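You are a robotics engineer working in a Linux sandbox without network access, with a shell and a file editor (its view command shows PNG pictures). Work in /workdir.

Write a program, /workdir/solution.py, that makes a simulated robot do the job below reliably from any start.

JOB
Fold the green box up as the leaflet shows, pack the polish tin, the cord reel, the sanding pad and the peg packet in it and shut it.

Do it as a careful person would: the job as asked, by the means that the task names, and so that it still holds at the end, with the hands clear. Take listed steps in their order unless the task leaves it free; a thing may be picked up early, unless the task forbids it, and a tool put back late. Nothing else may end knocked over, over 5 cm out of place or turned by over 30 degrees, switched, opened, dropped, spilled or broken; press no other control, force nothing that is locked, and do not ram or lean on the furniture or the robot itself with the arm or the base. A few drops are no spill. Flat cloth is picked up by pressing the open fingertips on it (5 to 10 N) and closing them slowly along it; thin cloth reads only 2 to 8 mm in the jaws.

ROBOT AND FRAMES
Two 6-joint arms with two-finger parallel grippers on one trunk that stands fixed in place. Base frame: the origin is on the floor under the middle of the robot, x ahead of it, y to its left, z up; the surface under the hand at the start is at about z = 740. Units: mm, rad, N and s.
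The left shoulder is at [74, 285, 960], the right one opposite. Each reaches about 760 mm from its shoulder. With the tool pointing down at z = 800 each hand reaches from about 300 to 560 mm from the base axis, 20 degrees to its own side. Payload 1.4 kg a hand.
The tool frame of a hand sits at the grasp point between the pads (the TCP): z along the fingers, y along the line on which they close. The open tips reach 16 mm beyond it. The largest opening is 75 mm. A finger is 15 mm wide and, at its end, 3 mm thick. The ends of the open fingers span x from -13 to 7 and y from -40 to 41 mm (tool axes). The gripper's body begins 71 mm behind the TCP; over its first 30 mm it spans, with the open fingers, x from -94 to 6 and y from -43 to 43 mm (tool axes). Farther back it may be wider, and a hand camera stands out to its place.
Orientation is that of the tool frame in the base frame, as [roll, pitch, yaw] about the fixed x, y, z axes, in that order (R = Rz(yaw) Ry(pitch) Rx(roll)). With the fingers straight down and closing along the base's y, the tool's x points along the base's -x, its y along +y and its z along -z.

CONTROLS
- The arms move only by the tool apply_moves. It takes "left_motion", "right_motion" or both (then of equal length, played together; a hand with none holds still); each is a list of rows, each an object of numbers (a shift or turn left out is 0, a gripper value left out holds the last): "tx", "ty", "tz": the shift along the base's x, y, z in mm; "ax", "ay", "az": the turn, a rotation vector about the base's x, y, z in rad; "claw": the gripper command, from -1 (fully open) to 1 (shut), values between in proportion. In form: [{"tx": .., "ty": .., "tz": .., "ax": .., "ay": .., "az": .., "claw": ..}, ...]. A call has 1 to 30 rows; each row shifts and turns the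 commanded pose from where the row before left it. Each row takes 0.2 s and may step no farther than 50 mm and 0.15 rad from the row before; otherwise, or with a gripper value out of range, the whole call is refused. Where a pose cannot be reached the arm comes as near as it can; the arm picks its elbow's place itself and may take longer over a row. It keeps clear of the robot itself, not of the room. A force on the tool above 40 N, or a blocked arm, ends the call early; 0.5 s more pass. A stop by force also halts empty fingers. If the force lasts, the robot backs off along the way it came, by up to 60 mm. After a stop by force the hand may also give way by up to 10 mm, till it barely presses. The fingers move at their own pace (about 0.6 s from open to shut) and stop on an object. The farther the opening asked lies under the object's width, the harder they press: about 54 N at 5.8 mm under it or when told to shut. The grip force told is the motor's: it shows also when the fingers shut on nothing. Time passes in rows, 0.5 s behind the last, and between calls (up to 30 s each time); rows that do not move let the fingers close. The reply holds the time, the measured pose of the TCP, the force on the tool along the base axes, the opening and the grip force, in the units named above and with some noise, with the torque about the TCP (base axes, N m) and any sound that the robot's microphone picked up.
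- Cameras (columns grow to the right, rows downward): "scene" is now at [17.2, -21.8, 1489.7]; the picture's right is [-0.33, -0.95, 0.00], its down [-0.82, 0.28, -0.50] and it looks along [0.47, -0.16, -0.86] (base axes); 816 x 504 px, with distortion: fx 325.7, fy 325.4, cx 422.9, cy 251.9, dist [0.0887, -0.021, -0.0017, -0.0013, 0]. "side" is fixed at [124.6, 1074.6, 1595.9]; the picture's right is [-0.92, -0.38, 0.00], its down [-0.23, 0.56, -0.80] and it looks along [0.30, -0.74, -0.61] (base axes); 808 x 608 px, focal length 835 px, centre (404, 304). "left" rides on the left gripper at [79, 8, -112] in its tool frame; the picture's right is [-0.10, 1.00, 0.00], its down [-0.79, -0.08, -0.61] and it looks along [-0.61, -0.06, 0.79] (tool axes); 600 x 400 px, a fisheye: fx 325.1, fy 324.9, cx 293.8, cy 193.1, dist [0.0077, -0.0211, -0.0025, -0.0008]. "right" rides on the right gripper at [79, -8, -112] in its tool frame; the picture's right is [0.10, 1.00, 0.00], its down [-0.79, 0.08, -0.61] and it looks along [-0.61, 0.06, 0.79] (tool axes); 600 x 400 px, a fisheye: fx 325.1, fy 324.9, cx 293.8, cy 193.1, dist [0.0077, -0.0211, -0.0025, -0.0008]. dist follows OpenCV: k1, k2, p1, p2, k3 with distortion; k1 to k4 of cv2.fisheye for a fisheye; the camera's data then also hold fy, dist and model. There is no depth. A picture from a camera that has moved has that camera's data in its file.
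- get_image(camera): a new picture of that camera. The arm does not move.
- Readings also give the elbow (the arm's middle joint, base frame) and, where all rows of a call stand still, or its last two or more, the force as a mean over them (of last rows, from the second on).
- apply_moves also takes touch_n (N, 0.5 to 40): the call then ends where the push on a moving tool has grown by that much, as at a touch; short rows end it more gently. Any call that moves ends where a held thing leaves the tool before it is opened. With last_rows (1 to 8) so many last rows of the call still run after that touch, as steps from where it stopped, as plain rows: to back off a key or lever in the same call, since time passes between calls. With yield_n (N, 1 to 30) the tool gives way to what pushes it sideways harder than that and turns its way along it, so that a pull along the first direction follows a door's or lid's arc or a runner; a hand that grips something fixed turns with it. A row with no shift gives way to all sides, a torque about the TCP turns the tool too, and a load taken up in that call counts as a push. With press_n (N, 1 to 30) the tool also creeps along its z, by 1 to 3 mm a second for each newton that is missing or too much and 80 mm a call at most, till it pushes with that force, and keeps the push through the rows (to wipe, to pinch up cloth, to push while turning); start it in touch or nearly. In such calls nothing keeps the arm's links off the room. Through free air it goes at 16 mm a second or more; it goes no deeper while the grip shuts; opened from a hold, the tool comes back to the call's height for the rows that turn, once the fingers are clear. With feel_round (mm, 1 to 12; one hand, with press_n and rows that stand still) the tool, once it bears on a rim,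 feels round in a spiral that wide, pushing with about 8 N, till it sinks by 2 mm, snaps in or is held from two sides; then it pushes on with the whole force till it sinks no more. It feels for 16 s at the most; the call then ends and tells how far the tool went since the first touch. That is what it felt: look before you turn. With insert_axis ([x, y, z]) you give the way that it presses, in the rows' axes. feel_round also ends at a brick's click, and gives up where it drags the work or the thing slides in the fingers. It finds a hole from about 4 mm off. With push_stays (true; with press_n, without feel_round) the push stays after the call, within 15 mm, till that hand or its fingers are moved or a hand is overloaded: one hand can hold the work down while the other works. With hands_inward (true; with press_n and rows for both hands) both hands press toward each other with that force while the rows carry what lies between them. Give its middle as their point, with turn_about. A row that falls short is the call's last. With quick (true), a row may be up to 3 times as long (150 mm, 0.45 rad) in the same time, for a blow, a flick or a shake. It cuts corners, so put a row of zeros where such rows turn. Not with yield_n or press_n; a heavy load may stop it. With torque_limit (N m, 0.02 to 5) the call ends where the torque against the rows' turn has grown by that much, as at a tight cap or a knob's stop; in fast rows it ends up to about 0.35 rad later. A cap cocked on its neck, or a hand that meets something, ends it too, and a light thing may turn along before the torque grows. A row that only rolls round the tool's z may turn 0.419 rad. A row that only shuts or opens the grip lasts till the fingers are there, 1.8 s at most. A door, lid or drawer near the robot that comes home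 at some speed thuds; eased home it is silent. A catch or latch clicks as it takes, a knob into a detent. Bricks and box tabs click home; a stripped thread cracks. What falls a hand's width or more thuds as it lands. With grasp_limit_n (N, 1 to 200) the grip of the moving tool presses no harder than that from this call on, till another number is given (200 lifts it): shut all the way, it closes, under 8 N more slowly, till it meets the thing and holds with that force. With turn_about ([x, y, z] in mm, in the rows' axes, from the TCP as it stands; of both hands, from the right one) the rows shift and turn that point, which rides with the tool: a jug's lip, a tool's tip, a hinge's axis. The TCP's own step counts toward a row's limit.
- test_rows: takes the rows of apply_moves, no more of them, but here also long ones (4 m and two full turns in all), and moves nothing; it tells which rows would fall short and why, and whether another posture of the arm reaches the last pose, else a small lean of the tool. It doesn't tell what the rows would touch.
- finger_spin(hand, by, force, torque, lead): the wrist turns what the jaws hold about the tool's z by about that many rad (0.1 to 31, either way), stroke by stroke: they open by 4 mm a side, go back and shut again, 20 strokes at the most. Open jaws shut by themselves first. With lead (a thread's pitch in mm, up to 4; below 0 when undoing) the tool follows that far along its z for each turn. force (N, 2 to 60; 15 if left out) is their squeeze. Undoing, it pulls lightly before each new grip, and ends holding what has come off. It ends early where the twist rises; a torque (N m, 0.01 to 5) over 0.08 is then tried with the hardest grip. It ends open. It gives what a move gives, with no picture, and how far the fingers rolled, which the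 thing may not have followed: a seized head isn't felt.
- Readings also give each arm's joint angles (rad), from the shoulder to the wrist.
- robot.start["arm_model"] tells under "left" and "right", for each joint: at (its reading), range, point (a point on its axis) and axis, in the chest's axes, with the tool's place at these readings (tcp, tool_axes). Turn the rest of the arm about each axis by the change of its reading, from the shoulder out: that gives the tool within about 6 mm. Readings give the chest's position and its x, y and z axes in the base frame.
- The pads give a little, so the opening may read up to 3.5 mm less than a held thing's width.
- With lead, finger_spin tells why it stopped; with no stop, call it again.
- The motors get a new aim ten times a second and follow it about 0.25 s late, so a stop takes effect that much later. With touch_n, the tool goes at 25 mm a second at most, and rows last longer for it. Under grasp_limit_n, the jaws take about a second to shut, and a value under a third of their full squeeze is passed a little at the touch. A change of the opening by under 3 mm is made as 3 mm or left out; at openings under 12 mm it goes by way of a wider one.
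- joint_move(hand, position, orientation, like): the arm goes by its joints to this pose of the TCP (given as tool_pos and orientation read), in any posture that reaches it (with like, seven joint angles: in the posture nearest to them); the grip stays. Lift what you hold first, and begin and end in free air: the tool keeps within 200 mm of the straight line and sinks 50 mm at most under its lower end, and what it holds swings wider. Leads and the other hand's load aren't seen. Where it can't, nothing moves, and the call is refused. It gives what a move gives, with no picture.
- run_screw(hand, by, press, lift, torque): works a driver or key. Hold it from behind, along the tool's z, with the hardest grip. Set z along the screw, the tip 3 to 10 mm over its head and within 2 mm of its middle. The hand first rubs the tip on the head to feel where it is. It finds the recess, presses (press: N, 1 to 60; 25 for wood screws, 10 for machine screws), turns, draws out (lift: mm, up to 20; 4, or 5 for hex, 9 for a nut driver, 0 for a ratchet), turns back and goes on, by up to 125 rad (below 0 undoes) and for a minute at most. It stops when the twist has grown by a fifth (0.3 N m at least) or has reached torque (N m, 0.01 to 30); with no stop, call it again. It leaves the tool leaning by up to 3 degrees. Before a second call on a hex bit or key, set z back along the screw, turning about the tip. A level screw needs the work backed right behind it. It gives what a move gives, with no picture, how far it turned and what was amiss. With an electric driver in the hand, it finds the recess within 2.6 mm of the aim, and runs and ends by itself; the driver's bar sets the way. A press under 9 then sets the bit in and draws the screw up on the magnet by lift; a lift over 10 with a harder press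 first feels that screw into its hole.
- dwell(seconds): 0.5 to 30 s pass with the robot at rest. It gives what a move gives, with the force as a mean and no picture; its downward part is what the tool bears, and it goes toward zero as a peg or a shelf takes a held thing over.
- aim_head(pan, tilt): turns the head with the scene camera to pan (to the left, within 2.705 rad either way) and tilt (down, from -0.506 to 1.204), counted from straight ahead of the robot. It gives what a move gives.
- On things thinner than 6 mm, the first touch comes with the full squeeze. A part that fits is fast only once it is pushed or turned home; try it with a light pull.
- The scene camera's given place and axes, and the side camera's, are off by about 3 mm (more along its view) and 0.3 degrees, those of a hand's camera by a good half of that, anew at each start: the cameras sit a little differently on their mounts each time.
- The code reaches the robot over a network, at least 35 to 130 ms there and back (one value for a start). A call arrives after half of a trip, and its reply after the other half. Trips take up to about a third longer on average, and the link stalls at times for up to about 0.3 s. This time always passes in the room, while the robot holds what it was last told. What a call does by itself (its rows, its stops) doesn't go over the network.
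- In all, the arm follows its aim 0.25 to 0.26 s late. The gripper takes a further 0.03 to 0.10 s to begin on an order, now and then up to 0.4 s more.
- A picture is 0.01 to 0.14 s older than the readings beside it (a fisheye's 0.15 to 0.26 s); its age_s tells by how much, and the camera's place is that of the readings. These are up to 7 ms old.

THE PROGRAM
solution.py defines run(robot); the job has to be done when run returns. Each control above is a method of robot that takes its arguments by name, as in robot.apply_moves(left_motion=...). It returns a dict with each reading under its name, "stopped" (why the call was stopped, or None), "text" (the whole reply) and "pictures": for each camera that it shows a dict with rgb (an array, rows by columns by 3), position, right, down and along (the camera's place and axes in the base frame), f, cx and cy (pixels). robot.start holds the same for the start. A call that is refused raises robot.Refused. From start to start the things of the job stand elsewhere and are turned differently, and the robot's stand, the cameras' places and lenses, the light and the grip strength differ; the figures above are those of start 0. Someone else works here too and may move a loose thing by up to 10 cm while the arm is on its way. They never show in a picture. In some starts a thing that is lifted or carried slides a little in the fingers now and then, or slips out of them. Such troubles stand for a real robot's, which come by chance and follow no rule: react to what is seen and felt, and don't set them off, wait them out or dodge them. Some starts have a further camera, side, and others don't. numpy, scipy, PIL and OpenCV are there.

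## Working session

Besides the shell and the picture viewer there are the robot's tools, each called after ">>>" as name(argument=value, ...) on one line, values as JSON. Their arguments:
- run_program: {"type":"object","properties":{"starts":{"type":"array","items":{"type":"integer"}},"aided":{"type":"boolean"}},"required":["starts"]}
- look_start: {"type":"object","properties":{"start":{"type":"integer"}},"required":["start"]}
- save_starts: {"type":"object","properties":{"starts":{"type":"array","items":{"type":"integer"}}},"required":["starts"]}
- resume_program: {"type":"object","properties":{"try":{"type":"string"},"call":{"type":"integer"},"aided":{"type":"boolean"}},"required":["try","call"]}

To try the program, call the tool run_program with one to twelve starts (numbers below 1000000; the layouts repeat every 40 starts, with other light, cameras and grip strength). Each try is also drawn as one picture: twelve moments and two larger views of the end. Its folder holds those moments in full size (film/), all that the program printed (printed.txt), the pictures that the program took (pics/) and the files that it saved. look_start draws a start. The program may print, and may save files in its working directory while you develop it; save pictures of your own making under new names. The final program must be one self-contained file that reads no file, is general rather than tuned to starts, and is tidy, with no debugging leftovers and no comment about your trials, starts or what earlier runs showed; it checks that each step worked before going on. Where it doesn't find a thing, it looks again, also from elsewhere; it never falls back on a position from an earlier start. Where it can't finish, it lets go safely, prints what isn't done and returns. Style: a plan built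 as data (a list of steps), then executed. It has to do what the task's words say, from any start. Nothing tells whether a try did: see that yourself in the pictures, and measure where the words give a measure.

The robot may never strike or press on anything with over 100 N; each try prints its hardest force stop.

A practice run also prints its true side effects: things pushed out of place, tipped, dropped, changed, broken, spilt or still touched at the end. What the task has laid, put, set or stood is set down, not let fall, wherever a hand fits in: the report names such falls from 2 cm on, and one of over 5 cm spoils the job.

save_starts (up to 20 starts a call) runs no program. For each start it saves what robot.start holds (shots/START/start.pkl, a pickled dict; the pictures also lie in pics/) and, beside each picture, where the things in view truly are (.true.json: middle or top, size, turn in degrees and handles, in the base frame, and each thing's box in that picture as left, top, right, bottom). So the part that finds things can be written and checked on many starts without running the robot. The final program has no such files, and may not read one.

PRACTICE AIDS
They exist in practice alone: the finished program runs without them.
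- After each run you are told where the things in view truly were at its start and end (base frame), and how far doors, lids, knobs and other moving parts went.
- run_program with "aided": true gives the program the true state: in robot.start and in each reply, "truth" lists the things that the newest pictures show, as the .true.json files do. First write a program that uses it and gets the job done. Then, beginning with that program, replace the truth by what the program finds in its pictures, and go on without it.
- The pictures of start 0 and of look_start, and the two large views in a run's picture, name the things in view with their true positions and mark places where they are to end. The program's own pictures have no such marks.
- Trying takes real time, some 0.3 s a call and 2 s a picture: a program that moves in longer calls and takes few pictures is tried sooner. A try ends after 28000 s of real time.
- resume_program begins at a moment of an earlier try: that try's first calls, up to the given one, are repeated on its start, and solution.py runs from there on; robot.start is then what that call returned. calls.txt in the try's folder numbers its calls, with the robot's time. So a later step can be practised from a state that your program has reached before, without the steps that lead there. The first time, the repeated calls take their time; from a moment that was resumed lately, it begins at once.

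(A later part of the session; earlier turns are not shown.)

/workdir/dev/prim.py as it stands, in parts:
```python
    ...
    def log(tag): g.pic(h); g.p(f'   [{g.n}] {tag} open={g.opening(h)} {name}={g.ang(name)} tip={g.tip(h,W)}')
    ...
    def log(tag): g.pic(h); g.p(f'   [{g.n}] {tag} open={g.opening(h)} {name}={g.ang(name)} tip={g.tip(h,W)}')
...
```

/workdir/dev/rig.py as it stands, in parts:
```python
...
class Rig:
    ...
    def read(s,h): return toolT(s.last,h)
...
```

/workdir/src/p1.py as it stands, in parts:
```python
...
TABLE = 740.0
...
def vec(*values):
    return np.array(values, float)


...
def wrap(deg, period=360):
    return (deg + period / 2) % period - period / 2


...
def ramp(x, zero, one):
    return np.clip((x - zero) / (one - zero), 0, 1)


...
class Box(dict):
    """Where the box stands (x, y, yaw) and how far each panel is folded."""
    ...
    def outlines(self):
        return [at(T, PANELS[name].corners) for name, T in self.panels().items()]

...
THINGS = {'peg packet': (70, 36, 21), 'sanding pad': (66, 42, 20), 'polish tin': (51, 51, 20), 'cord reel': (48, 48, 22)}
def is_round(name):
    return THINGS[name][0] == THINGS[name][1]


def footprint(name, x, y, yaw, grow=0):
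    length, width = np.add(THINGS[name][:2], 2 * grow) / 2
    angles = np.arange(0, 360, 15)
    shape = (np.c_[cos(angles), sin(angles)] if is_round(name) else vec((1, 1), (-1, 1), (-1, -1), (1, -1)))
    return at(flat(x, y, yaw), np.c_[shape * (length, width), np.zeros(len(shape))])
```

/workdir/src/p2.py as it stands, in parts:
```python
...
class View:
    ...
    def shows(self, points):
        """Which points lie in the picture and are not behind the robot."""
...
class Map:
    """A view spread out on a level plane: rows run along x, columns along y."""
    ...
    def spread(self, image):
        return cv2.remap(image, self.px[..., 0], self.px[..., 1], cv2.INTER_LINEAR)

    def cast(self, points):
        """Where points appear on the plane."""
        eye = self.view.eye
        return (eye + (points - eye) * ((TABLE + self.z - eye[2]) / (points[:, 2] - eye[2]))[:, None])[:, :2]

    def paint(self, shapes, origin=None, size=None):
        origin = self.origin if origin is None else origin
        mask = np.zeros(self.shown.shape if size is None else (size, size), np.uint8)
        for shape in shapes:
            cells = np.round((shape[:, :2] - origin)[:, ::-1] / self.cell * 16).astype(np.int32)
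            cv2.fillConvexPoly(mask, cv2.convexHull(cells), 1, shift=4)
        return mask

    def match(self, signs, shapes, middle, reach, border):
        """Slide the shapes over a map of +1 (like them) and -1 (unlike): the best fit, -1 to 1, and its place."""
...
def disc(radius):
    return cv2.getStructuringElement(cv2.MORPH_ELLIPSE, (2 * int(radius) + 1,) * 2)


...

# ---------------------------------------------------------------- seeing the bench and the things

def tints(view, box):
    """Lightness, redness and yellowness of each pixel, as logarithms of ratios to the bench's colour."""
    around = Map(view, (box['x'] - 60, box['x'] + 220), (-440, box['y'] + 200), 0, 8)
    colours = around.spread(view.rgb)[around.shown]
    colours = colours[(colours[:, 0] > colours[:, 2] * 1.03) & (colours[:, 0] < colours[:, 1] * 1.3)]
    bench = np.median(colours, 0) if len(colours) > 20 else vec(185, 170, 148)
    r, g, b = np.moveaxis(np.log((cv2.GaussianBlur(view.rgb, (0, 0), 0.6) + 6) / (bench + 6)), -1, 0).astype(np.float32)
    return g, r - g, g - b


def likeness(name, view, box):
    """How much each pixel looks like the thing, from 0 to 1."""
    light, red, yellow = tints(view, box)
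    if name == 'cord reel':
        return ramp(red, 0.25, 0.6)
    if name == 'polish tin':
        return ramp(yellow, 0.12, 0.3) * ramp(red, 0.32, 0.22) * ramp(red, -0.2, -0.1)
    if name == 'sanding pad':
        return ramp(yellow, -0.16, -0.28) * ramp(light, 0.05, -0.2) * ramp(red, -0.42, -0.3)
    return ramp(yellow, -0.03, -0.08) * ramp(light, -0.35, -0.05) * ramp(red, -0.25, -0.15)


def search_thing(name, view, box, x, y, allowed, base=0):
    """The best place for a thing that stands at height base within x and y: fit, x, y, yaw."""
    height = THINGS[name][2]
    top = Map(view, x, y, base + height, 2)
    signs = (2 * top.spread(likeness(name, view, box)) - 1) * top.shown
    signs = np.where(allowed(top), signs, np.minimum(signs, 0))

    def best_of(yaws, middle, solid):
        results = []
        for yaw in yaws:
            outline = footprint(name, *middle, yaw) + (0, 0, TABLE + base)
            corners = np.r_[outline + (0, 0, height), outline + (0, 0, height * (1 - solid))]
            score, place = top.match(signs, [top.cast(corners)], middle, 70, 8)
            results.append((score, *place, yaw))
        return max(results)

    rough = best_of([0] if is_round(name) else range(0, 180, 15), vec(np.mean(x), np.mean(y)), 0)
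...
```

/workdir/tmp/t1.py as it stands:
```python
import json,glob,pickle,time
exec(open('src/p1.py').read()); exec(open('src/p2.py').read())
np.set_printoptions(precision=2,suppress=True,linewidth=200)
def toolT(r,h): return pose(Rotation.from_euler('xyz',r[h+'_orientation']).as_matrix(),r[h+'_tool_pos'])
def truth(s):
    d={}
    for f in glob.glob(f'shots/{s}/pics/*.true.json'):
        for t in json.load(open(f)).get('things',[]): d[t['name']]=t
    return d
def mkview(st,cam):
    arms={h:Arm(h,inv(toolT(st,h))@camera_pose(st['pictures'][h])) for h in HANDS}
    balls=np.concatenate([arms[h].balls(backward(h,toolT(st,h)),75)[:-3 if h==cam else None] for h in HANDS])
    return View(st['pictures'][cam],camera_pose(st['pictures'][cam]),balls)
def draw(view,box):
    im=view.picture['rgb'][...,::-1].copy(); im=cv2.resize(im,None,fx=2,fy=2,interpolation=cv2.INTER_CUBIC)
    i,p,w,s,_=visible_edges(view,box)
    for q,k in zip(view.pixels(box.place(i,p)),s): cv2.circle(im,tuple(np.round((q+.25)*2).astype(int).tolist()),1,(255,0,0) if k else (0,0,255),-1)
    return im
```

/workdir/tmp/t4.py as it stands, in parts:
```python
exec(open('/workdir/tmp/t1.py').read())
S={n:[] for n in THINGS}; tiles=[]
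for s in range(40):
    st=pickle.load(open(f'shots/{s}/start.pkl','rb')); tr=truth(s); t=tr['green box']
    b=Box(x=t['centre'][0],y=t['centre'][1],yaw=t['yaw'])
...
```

View /workdir/tmp/a.png

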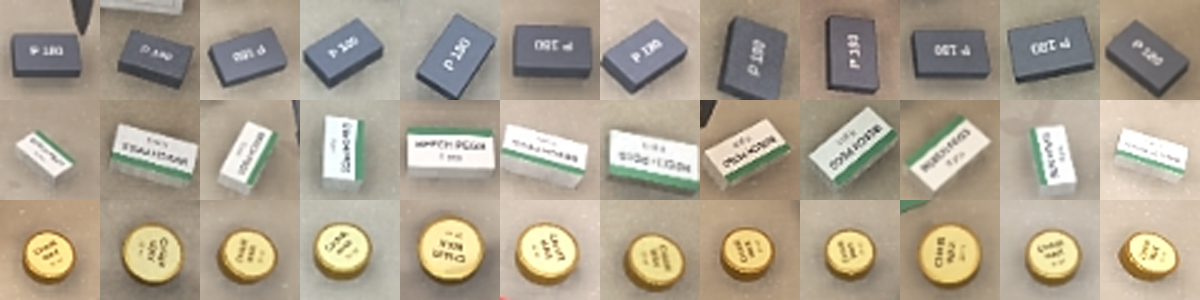

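```bash
cd /workdir; python3 - <<'E'
s=open('src/p2.py').read()
a=s.index('# ---------------------------------------------------------------- seeing the bench')
s=s[:a]+'''# ---------------------------------------------------------------- seeing the bench and the things

def bench_colours(view, box):
    """The colours seen in a ring round the box."""
    top = Map(view, (box['x'] - 420, box['x'] + 420), (box['y'] - 420, box['y'] + 420), 0, 8)
    covered = top.paint(map(top.cast, box.outlines()))
    ring = cv2.dilate(covered, disc(9)) > cv2.dilate(covered, disc(2))
    colours = top.spread(view.rgb)[ring & top.shown]
    return colours[(colours[:, 0] > colours[:, 2] * 1.03) & (colours[:, 0] < colours[:, 1] * 1.3)]


def tints(top, bench):
    """Lightness, redness and yellowness on a map, as logarithms of ratios to the bench's colour."""
    r, g, b = np.moveaxis(np.log((top.spread(top.view.rgb) + 6) / (bench + 6)), -1, 0).astype(np.float32)
    return g, r - g, g - b


def likeness(name, top, bench, box):
    """How much each cell of a map looks like the thing, from 0 to 1."""
    light, red, yellow = tints(top, bench)
    if name == 'cord reel':
        return ramp(red, 0.2, 0.5)
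    if name == 'polish tin':
        return ramp(yellow, 0.05, 0.16) * ramp(red, 0.32, 0.22) * ramp(red, -0.2, -0.1)
    if name == 'sanding pad':
        return ramp(yellow, -0.06, -0.15) * ramp(light, 0.15, -0.05) * ramp(red, -0.3, -0.2)
    stripe = ramp(red, -0.12, -0.25) * (1 - cv2.dilate(top.paint(map(top.cast, box.outlines())), disc(3)))
    return np.maximum(ramp(yellow, -0.02, -0.07) * ramp(light, -0.3, -0.1) * ramp(red, -0.3, -0.15), stripe)


def search_thing(name, top, signs):
    """The best place for a thing whose top lies in the map's plane: fit, x, y, yaw."""
    depth = 0 if name == 'cord reel' else THINGS[name][2]

    def best_of(yaws, middle, depth):
        results = []
        for yaw in [0] if is_round(name) else yaws:
            outline = footprint(name, *middle, yaw) + (0, 0, TABLE + top.z)
            score, place = top.match(signs, [top.cast(np.r_[outline, outline - (0, 0, depth)])], middle, 90, 8)
            results.append((score, *place, yaw))
        return max(results)

    rough = best_of(range(0, 180, 15), top.points[..., :2].mean((0, 1)), 0)
    return vec(*best_of(rough[3] + np.arange(-15, 16, 3), vec(*rough[1:3]), depth))


class Bench:
    """The bench's near edge, and how far each spot on it is from the big things that stand there."""

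    def __init__(self, view, bench, box):
        self.top = top = Map(view, (60, 900), (-700, 800), 0, 4)
        light, red, yellow = tints(top, bench)
        bare = ramp(np.abs(red), 0.12, 0.06) * ramp(np.abs(yellow), 0.11, 0.05) * ramp(light, -0.6, -0.35)
        open_view = top.shown & (cv2.dilate(top.paint(map(top.cast, box.outlines())), disc(3)) == 0)
        x, y = top.points[..., 0], top.points[..., 1]

        def step(line):
            beyond, near = x - line[0] - line[1] * y, open_view & (np.abs(y) < 420)
            return np.sum(bare[near & (beyond > 0) & (beyond < 40)]) - 2 * np.sum(bare[near & (beyond < 0) & (beyond > -24)])
        self.line = max(((x0, slope) for x0 in np.arange(100, box['x'] - 40, 4) for slope in np.arange(-.06, .07, .02)), key=step)
        busy = np.abs(light - cv2.medianBlur(light, 5)) > 0.07
        taken = (open_view & (x > self.edge(y) + 12) & ((bare < 0.4) | busy)).astype(np.uint8)
        taken = cv2.morphologyEx(cv2.morphologyEx(taken, cv2.MORPH_CLOSE, disc(3)), cv2.MORPH_OPEN, disc(3))
        fixed = cv2.morphologyEx(taken, cv2.MORPH_OPEN, disc(11))
        for _ in range(14):
            fixed = cv2.dilate(fixed, disc(1)) & taken
        self.free = cv2.distanceTransform(1 - fixed, cv2.DIST_L2, 3) * top.cell

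    def edge(self, y):
        return self.line[0] + self.line[1] * y

    def clearance(self, points):
        cells = (np.asarray(points)[..., :2] - self.top.origin) / self.top.cell
        values = map_coordinates(self.free, np.moveaxis(cells, -1, 0).reshape(2, -1), order=1, mode='nearest')
        return values.reshape(cells.shape[:-1])
'''
open('src/p2.py','w').write(s)
E
cat > tmp/t2.py <<'E'
exec(open('/workdir/tmp/t1.py').read())
ims=[]; R={n:[] for n in THINGS}
for s in range(40):
    st=pickle.load(open(f'shots/{s}/start.pkl','rb')); tr=truth(s); t=tr['green box']; v=mkview(st,'scene'); t0=time.time()
    b=Box(x=t['centre'][0],y=t['centre'][1],yaw=t['yaw']); col=np.median(bench_colours(v,b),0); be=Bench(v,col,b)
    im=be.top.spread(v.rgb).astype(np.uint8)[...,::-1].copy(); im[be.free==0]=(im[be.free==0]*(1,.4,.4)); im[int((be.line[0]-60)/4)]=(0,0,255)
    for n in THINGS:
        top=Map(v,(140,820),(-500,220),THINGS[n][2],2); sg=(2*likeness(n,top,col,b)-1)*top.shown
        sg=np.where((top.points[...,0]>be.edge(top.points[...,1])-10)&(be.clearance(top.points)>0),sg,np.minimum(sg,0))
        r=search_thing(n,top,sg)
        if n in tr:
            c=tr[n]['centre']; vis=v.shows(footprint(n,c[0],c[1],tr[n]['yaw'])+(0,0,760)).mean()
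            R[n].append((s,vis,r[0],r[1]-c[0],r[2]-c[1],0 if is_round(n) else wrap(r[3]-tr[n]['yaw'],180)))
    im=im[::-1,::-1].copy(); cv2.putText(im,f'{s} {be.line[0]:.0f}',(3,16),0,0.6,(0,0,255),2); ims.append(cv2.resize(im,None,fx=.6,fy=.6,interpolation=cv2.INTER_AREA))
print(time.time()-t0)
for n,r in R.items():
    r=np.array(r); g=r[r[:,1]==1]; print(n,len(g)); print(np.percentile(g[:,2:],[0,10,50,90,100],axis=0).T); print(r[(r[:,1]>.7)&(np.abs(r[:,3:]).max(1)>14)]); print('hidden',r[r[:,1]<.2][:,2])
cv2.imwrite('tmp/a.png',np.vstack([np.hstack(ims[i:i+8]) for i in range(0,40,8)]))
E
python3 tmp/t2.py
```

```text
0.7991800308227539
peg packet 28
[[  0.35   0.54   0.72   0.82   0.87]
 [ -3.    -0.6    4.    10.6   81.  ]
 [ -5.    -3.3    0.5    4.3  131.  ]
 [ -4.    -3.     0.     6.2   14.  ]]
[[  1.     1.     0.56  81.   131.    14.  ]
 [ 28.     1.     0.35  18.    -1.     0.  ]]
hidden [0.51 0.41 0.33 0.31]
sanding pad 32
[[ 0.51  0.76  0.79  0.83  0.85]
 [-7.   -2.    2.    6.   10.  ]
 [-5.   -3.    0.    3.9   7.  ]
 [-7.   -4.9   0.    4.9   8.  ]]
[]
hidden [0.43]
polish tin 33
[[ 0.69  0.89  0.92  0.92  0.94]
 [-4.   -1.    2.    5.8   8.  ]
 [-4.   -2.    1.    4.    7.  ]
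 [ 0.    0.    0.    0.    0.  ]]
[]
hidden [0.24 0.25 0.25 0.24]
cord reel 36
[[  0.48   0.74   0.8    0.85   0.88]
 [-10.    -7.    -2.     2.5    4.  ]
 [ -5.    -0.5    2.     6.     7.  ]
 [  0.     0.     0.     0.     0.  ]]
[]
hidden [0.24]<string>:302: RuntimeWarning: overflow encountered in multiply
```

View /workdir/tmp/a.png

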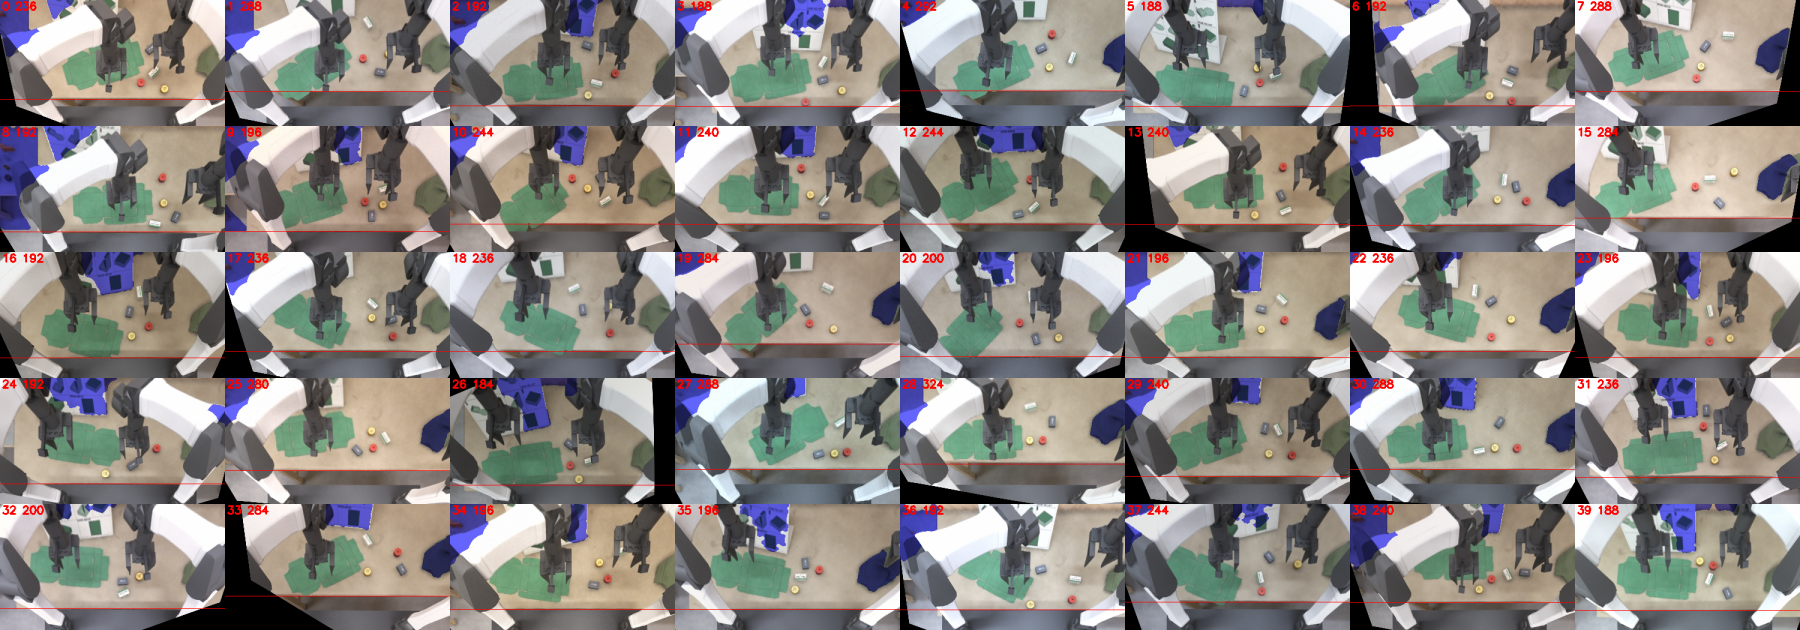

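```bash
cd /workdir; cat > tmp/t5.py <<'E'
exec(open('/workdir/tmp/t1.py').read())
ims=[]
for s in (1,5,7,18,32,26,6,39):
    st=pickle.load(open(f'shots/{s}/start.pkl','rb')); tr=truth(s); t=tr['green box']; v=mkview(st,'scene')
    b=Box(x=t['centre'][0],y=t['centre'][1],yaw=t['yaw']); col=np.median(bench_colours(v,b),0)
    top=Map(v,(160,1000),(-700,800),0,4); l,r,y=tints(top,col); print(s,col)
    row=[top.spread(v.rgb)[...,::-1]]+[np.repeat(np.clip(128+k*a,0,255)[...,None],3,2)*top.shown[...,None] for a,k in((l,300),(r,1000),(y,1000))]
    ims.append(np.hstack([x[::-1,::-1] for x in row]).astype(np.uint8))
cv2.imwrite('tmp/a.png',cv2.resize(np.vstack(ims),None,fx=.8,fy=.8,interpolation=cv2.INTER_AREA))
E
python3 tmp/t5.py
```

```text
1 [193.58 178.2  162.85]
5 [176.66 172.18 161.18]
7 [213.47 197.95 184.3 ]
18 [186.2 178.3 166.2]
32 [202.43 187.32 173.93]
26 [145.29 136.42 118.3 ]
6 [185.97 170.99 152.89]
39 [185.78 180.53 160.39]
```

View /workdir/tmp/a.png

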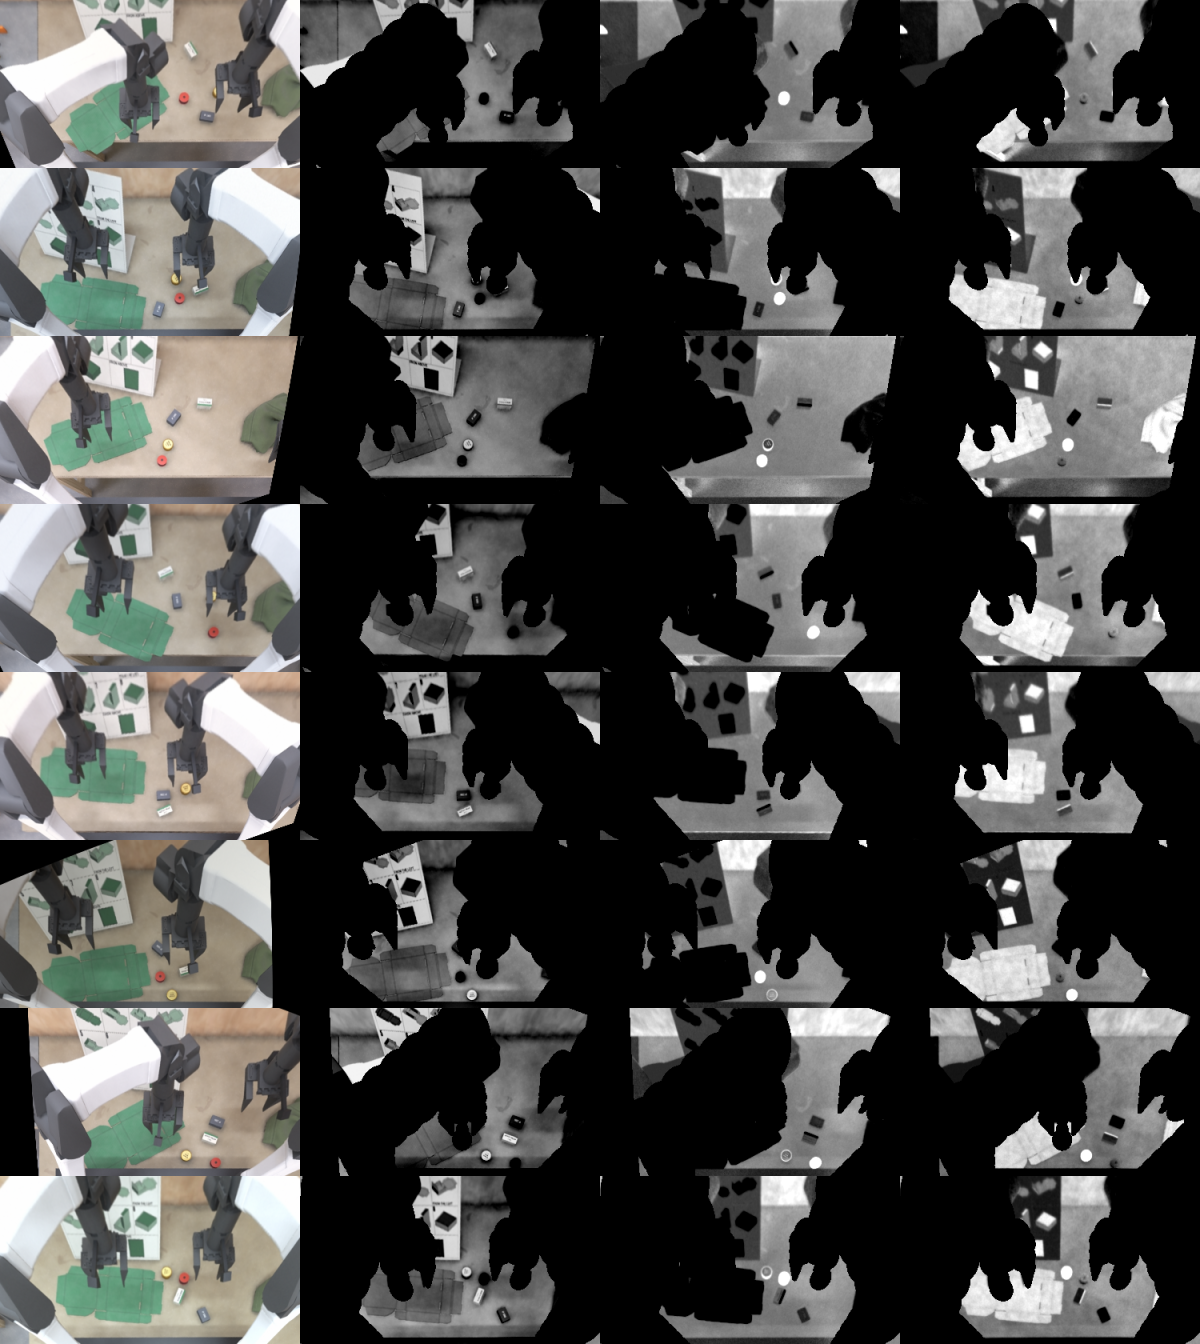

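```bash
cd /workdir; python3 - <<'E'
s=open('src/p2.py').read()
s=s.replace("bare = ramp(np.abs(red), 0.12, 0.06) * ramp(np.abs(yellow), 0.11, 0.05) * ramp(light, -0.6, -0.35)","bare = ramp(np.hypot(red, yellow), 0.075, 0.035) * ramp(light, -0.6, -0.35)")
s=s.replace("""        busy = np.abs(light - cv2.medianBlur(light, 5)) > 0.07
        taken = (open_view & (x > self.edge(y) + 12) & ((bare < 0.4) | busy)).astype(np.uint8)
        taken = cv2.morphologyEx(cv2.morphologyEx(taken, cv2.MORPH_CLOSE, disc(3)), cv2.MORPH_OPEN, disc(3))
""","""        taken = (open_view & (x > self.edge(y) + 12) & (bare < 0.4)).astype(np.uint8)
        taken = cv2.morphologyEx(cv2.morphologyEx(taken, cv2.MORPH_CLOSE, disc(1)), cv2.MORPH_OPEN, disc(2))
""")
s=s.replace("self.free = cv2.distanceTransform(1 - fixed, cv2.DIST_L2, 3) * top.cell","self.free = np.minimum(cv2.distanceTransform(1 - fixed, cv2.DIST_L2, 3), 200) * top.cell")
open('src/p2.py','w').write(s)
E
sed -i 's/fx=.6,fy=.6/fx=.45,fy=.45/' tmp/t2.py; python3 tmp/t2.py
```

```text
0.7093560695648193
peg packet 28
[[ 0.35  0.54  0.72  0.82  0.87]
 [-3.   -0.6   3.5   9.3  18.  ]
 [-5.   -3.3   0.5   4.3   7.  ]
 [-7.   -3.    0.    3.6  16.  ]]
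[[18.    1.    0.56  3.   -1.   16.  ]
 [28.    1.    0.35 18.   -1.    0.  ]]
hidden [0.37 0.4  0.37 0.34]
sanding pad 32
[[ 0.74  0.76  0.79  0.83  0.85]
 [-7.   -2.    2.    6.   10.  ]
 [-5.   -3.    0.    3.9   7.  ]
 [-7.   -5.    0.    4.9   8.  ]]
[]
hidden [0.43]
polish tin 33
[[ 0.69  0.89  0.92  0.92  0.94]
 [-4.   -1.    2.    5.8   8.  ]
 [-4.   -2.    1.    4.    7.  ]
 [ 0.    0.    0.    0.    0.  ]]
[]
hidden [0.24 0.25 0.25 0.24]
cord reel 36
[[  0.73   0.75   0.81   0.85   0.88]
 [-10.    -7.    -2.     2.5    4.  ]
 [ -5.    -0.5    2.     6.     7.  ]
 [  0.     0.     0.     0.     0.  ]]
[]
hidden [0.24]
```

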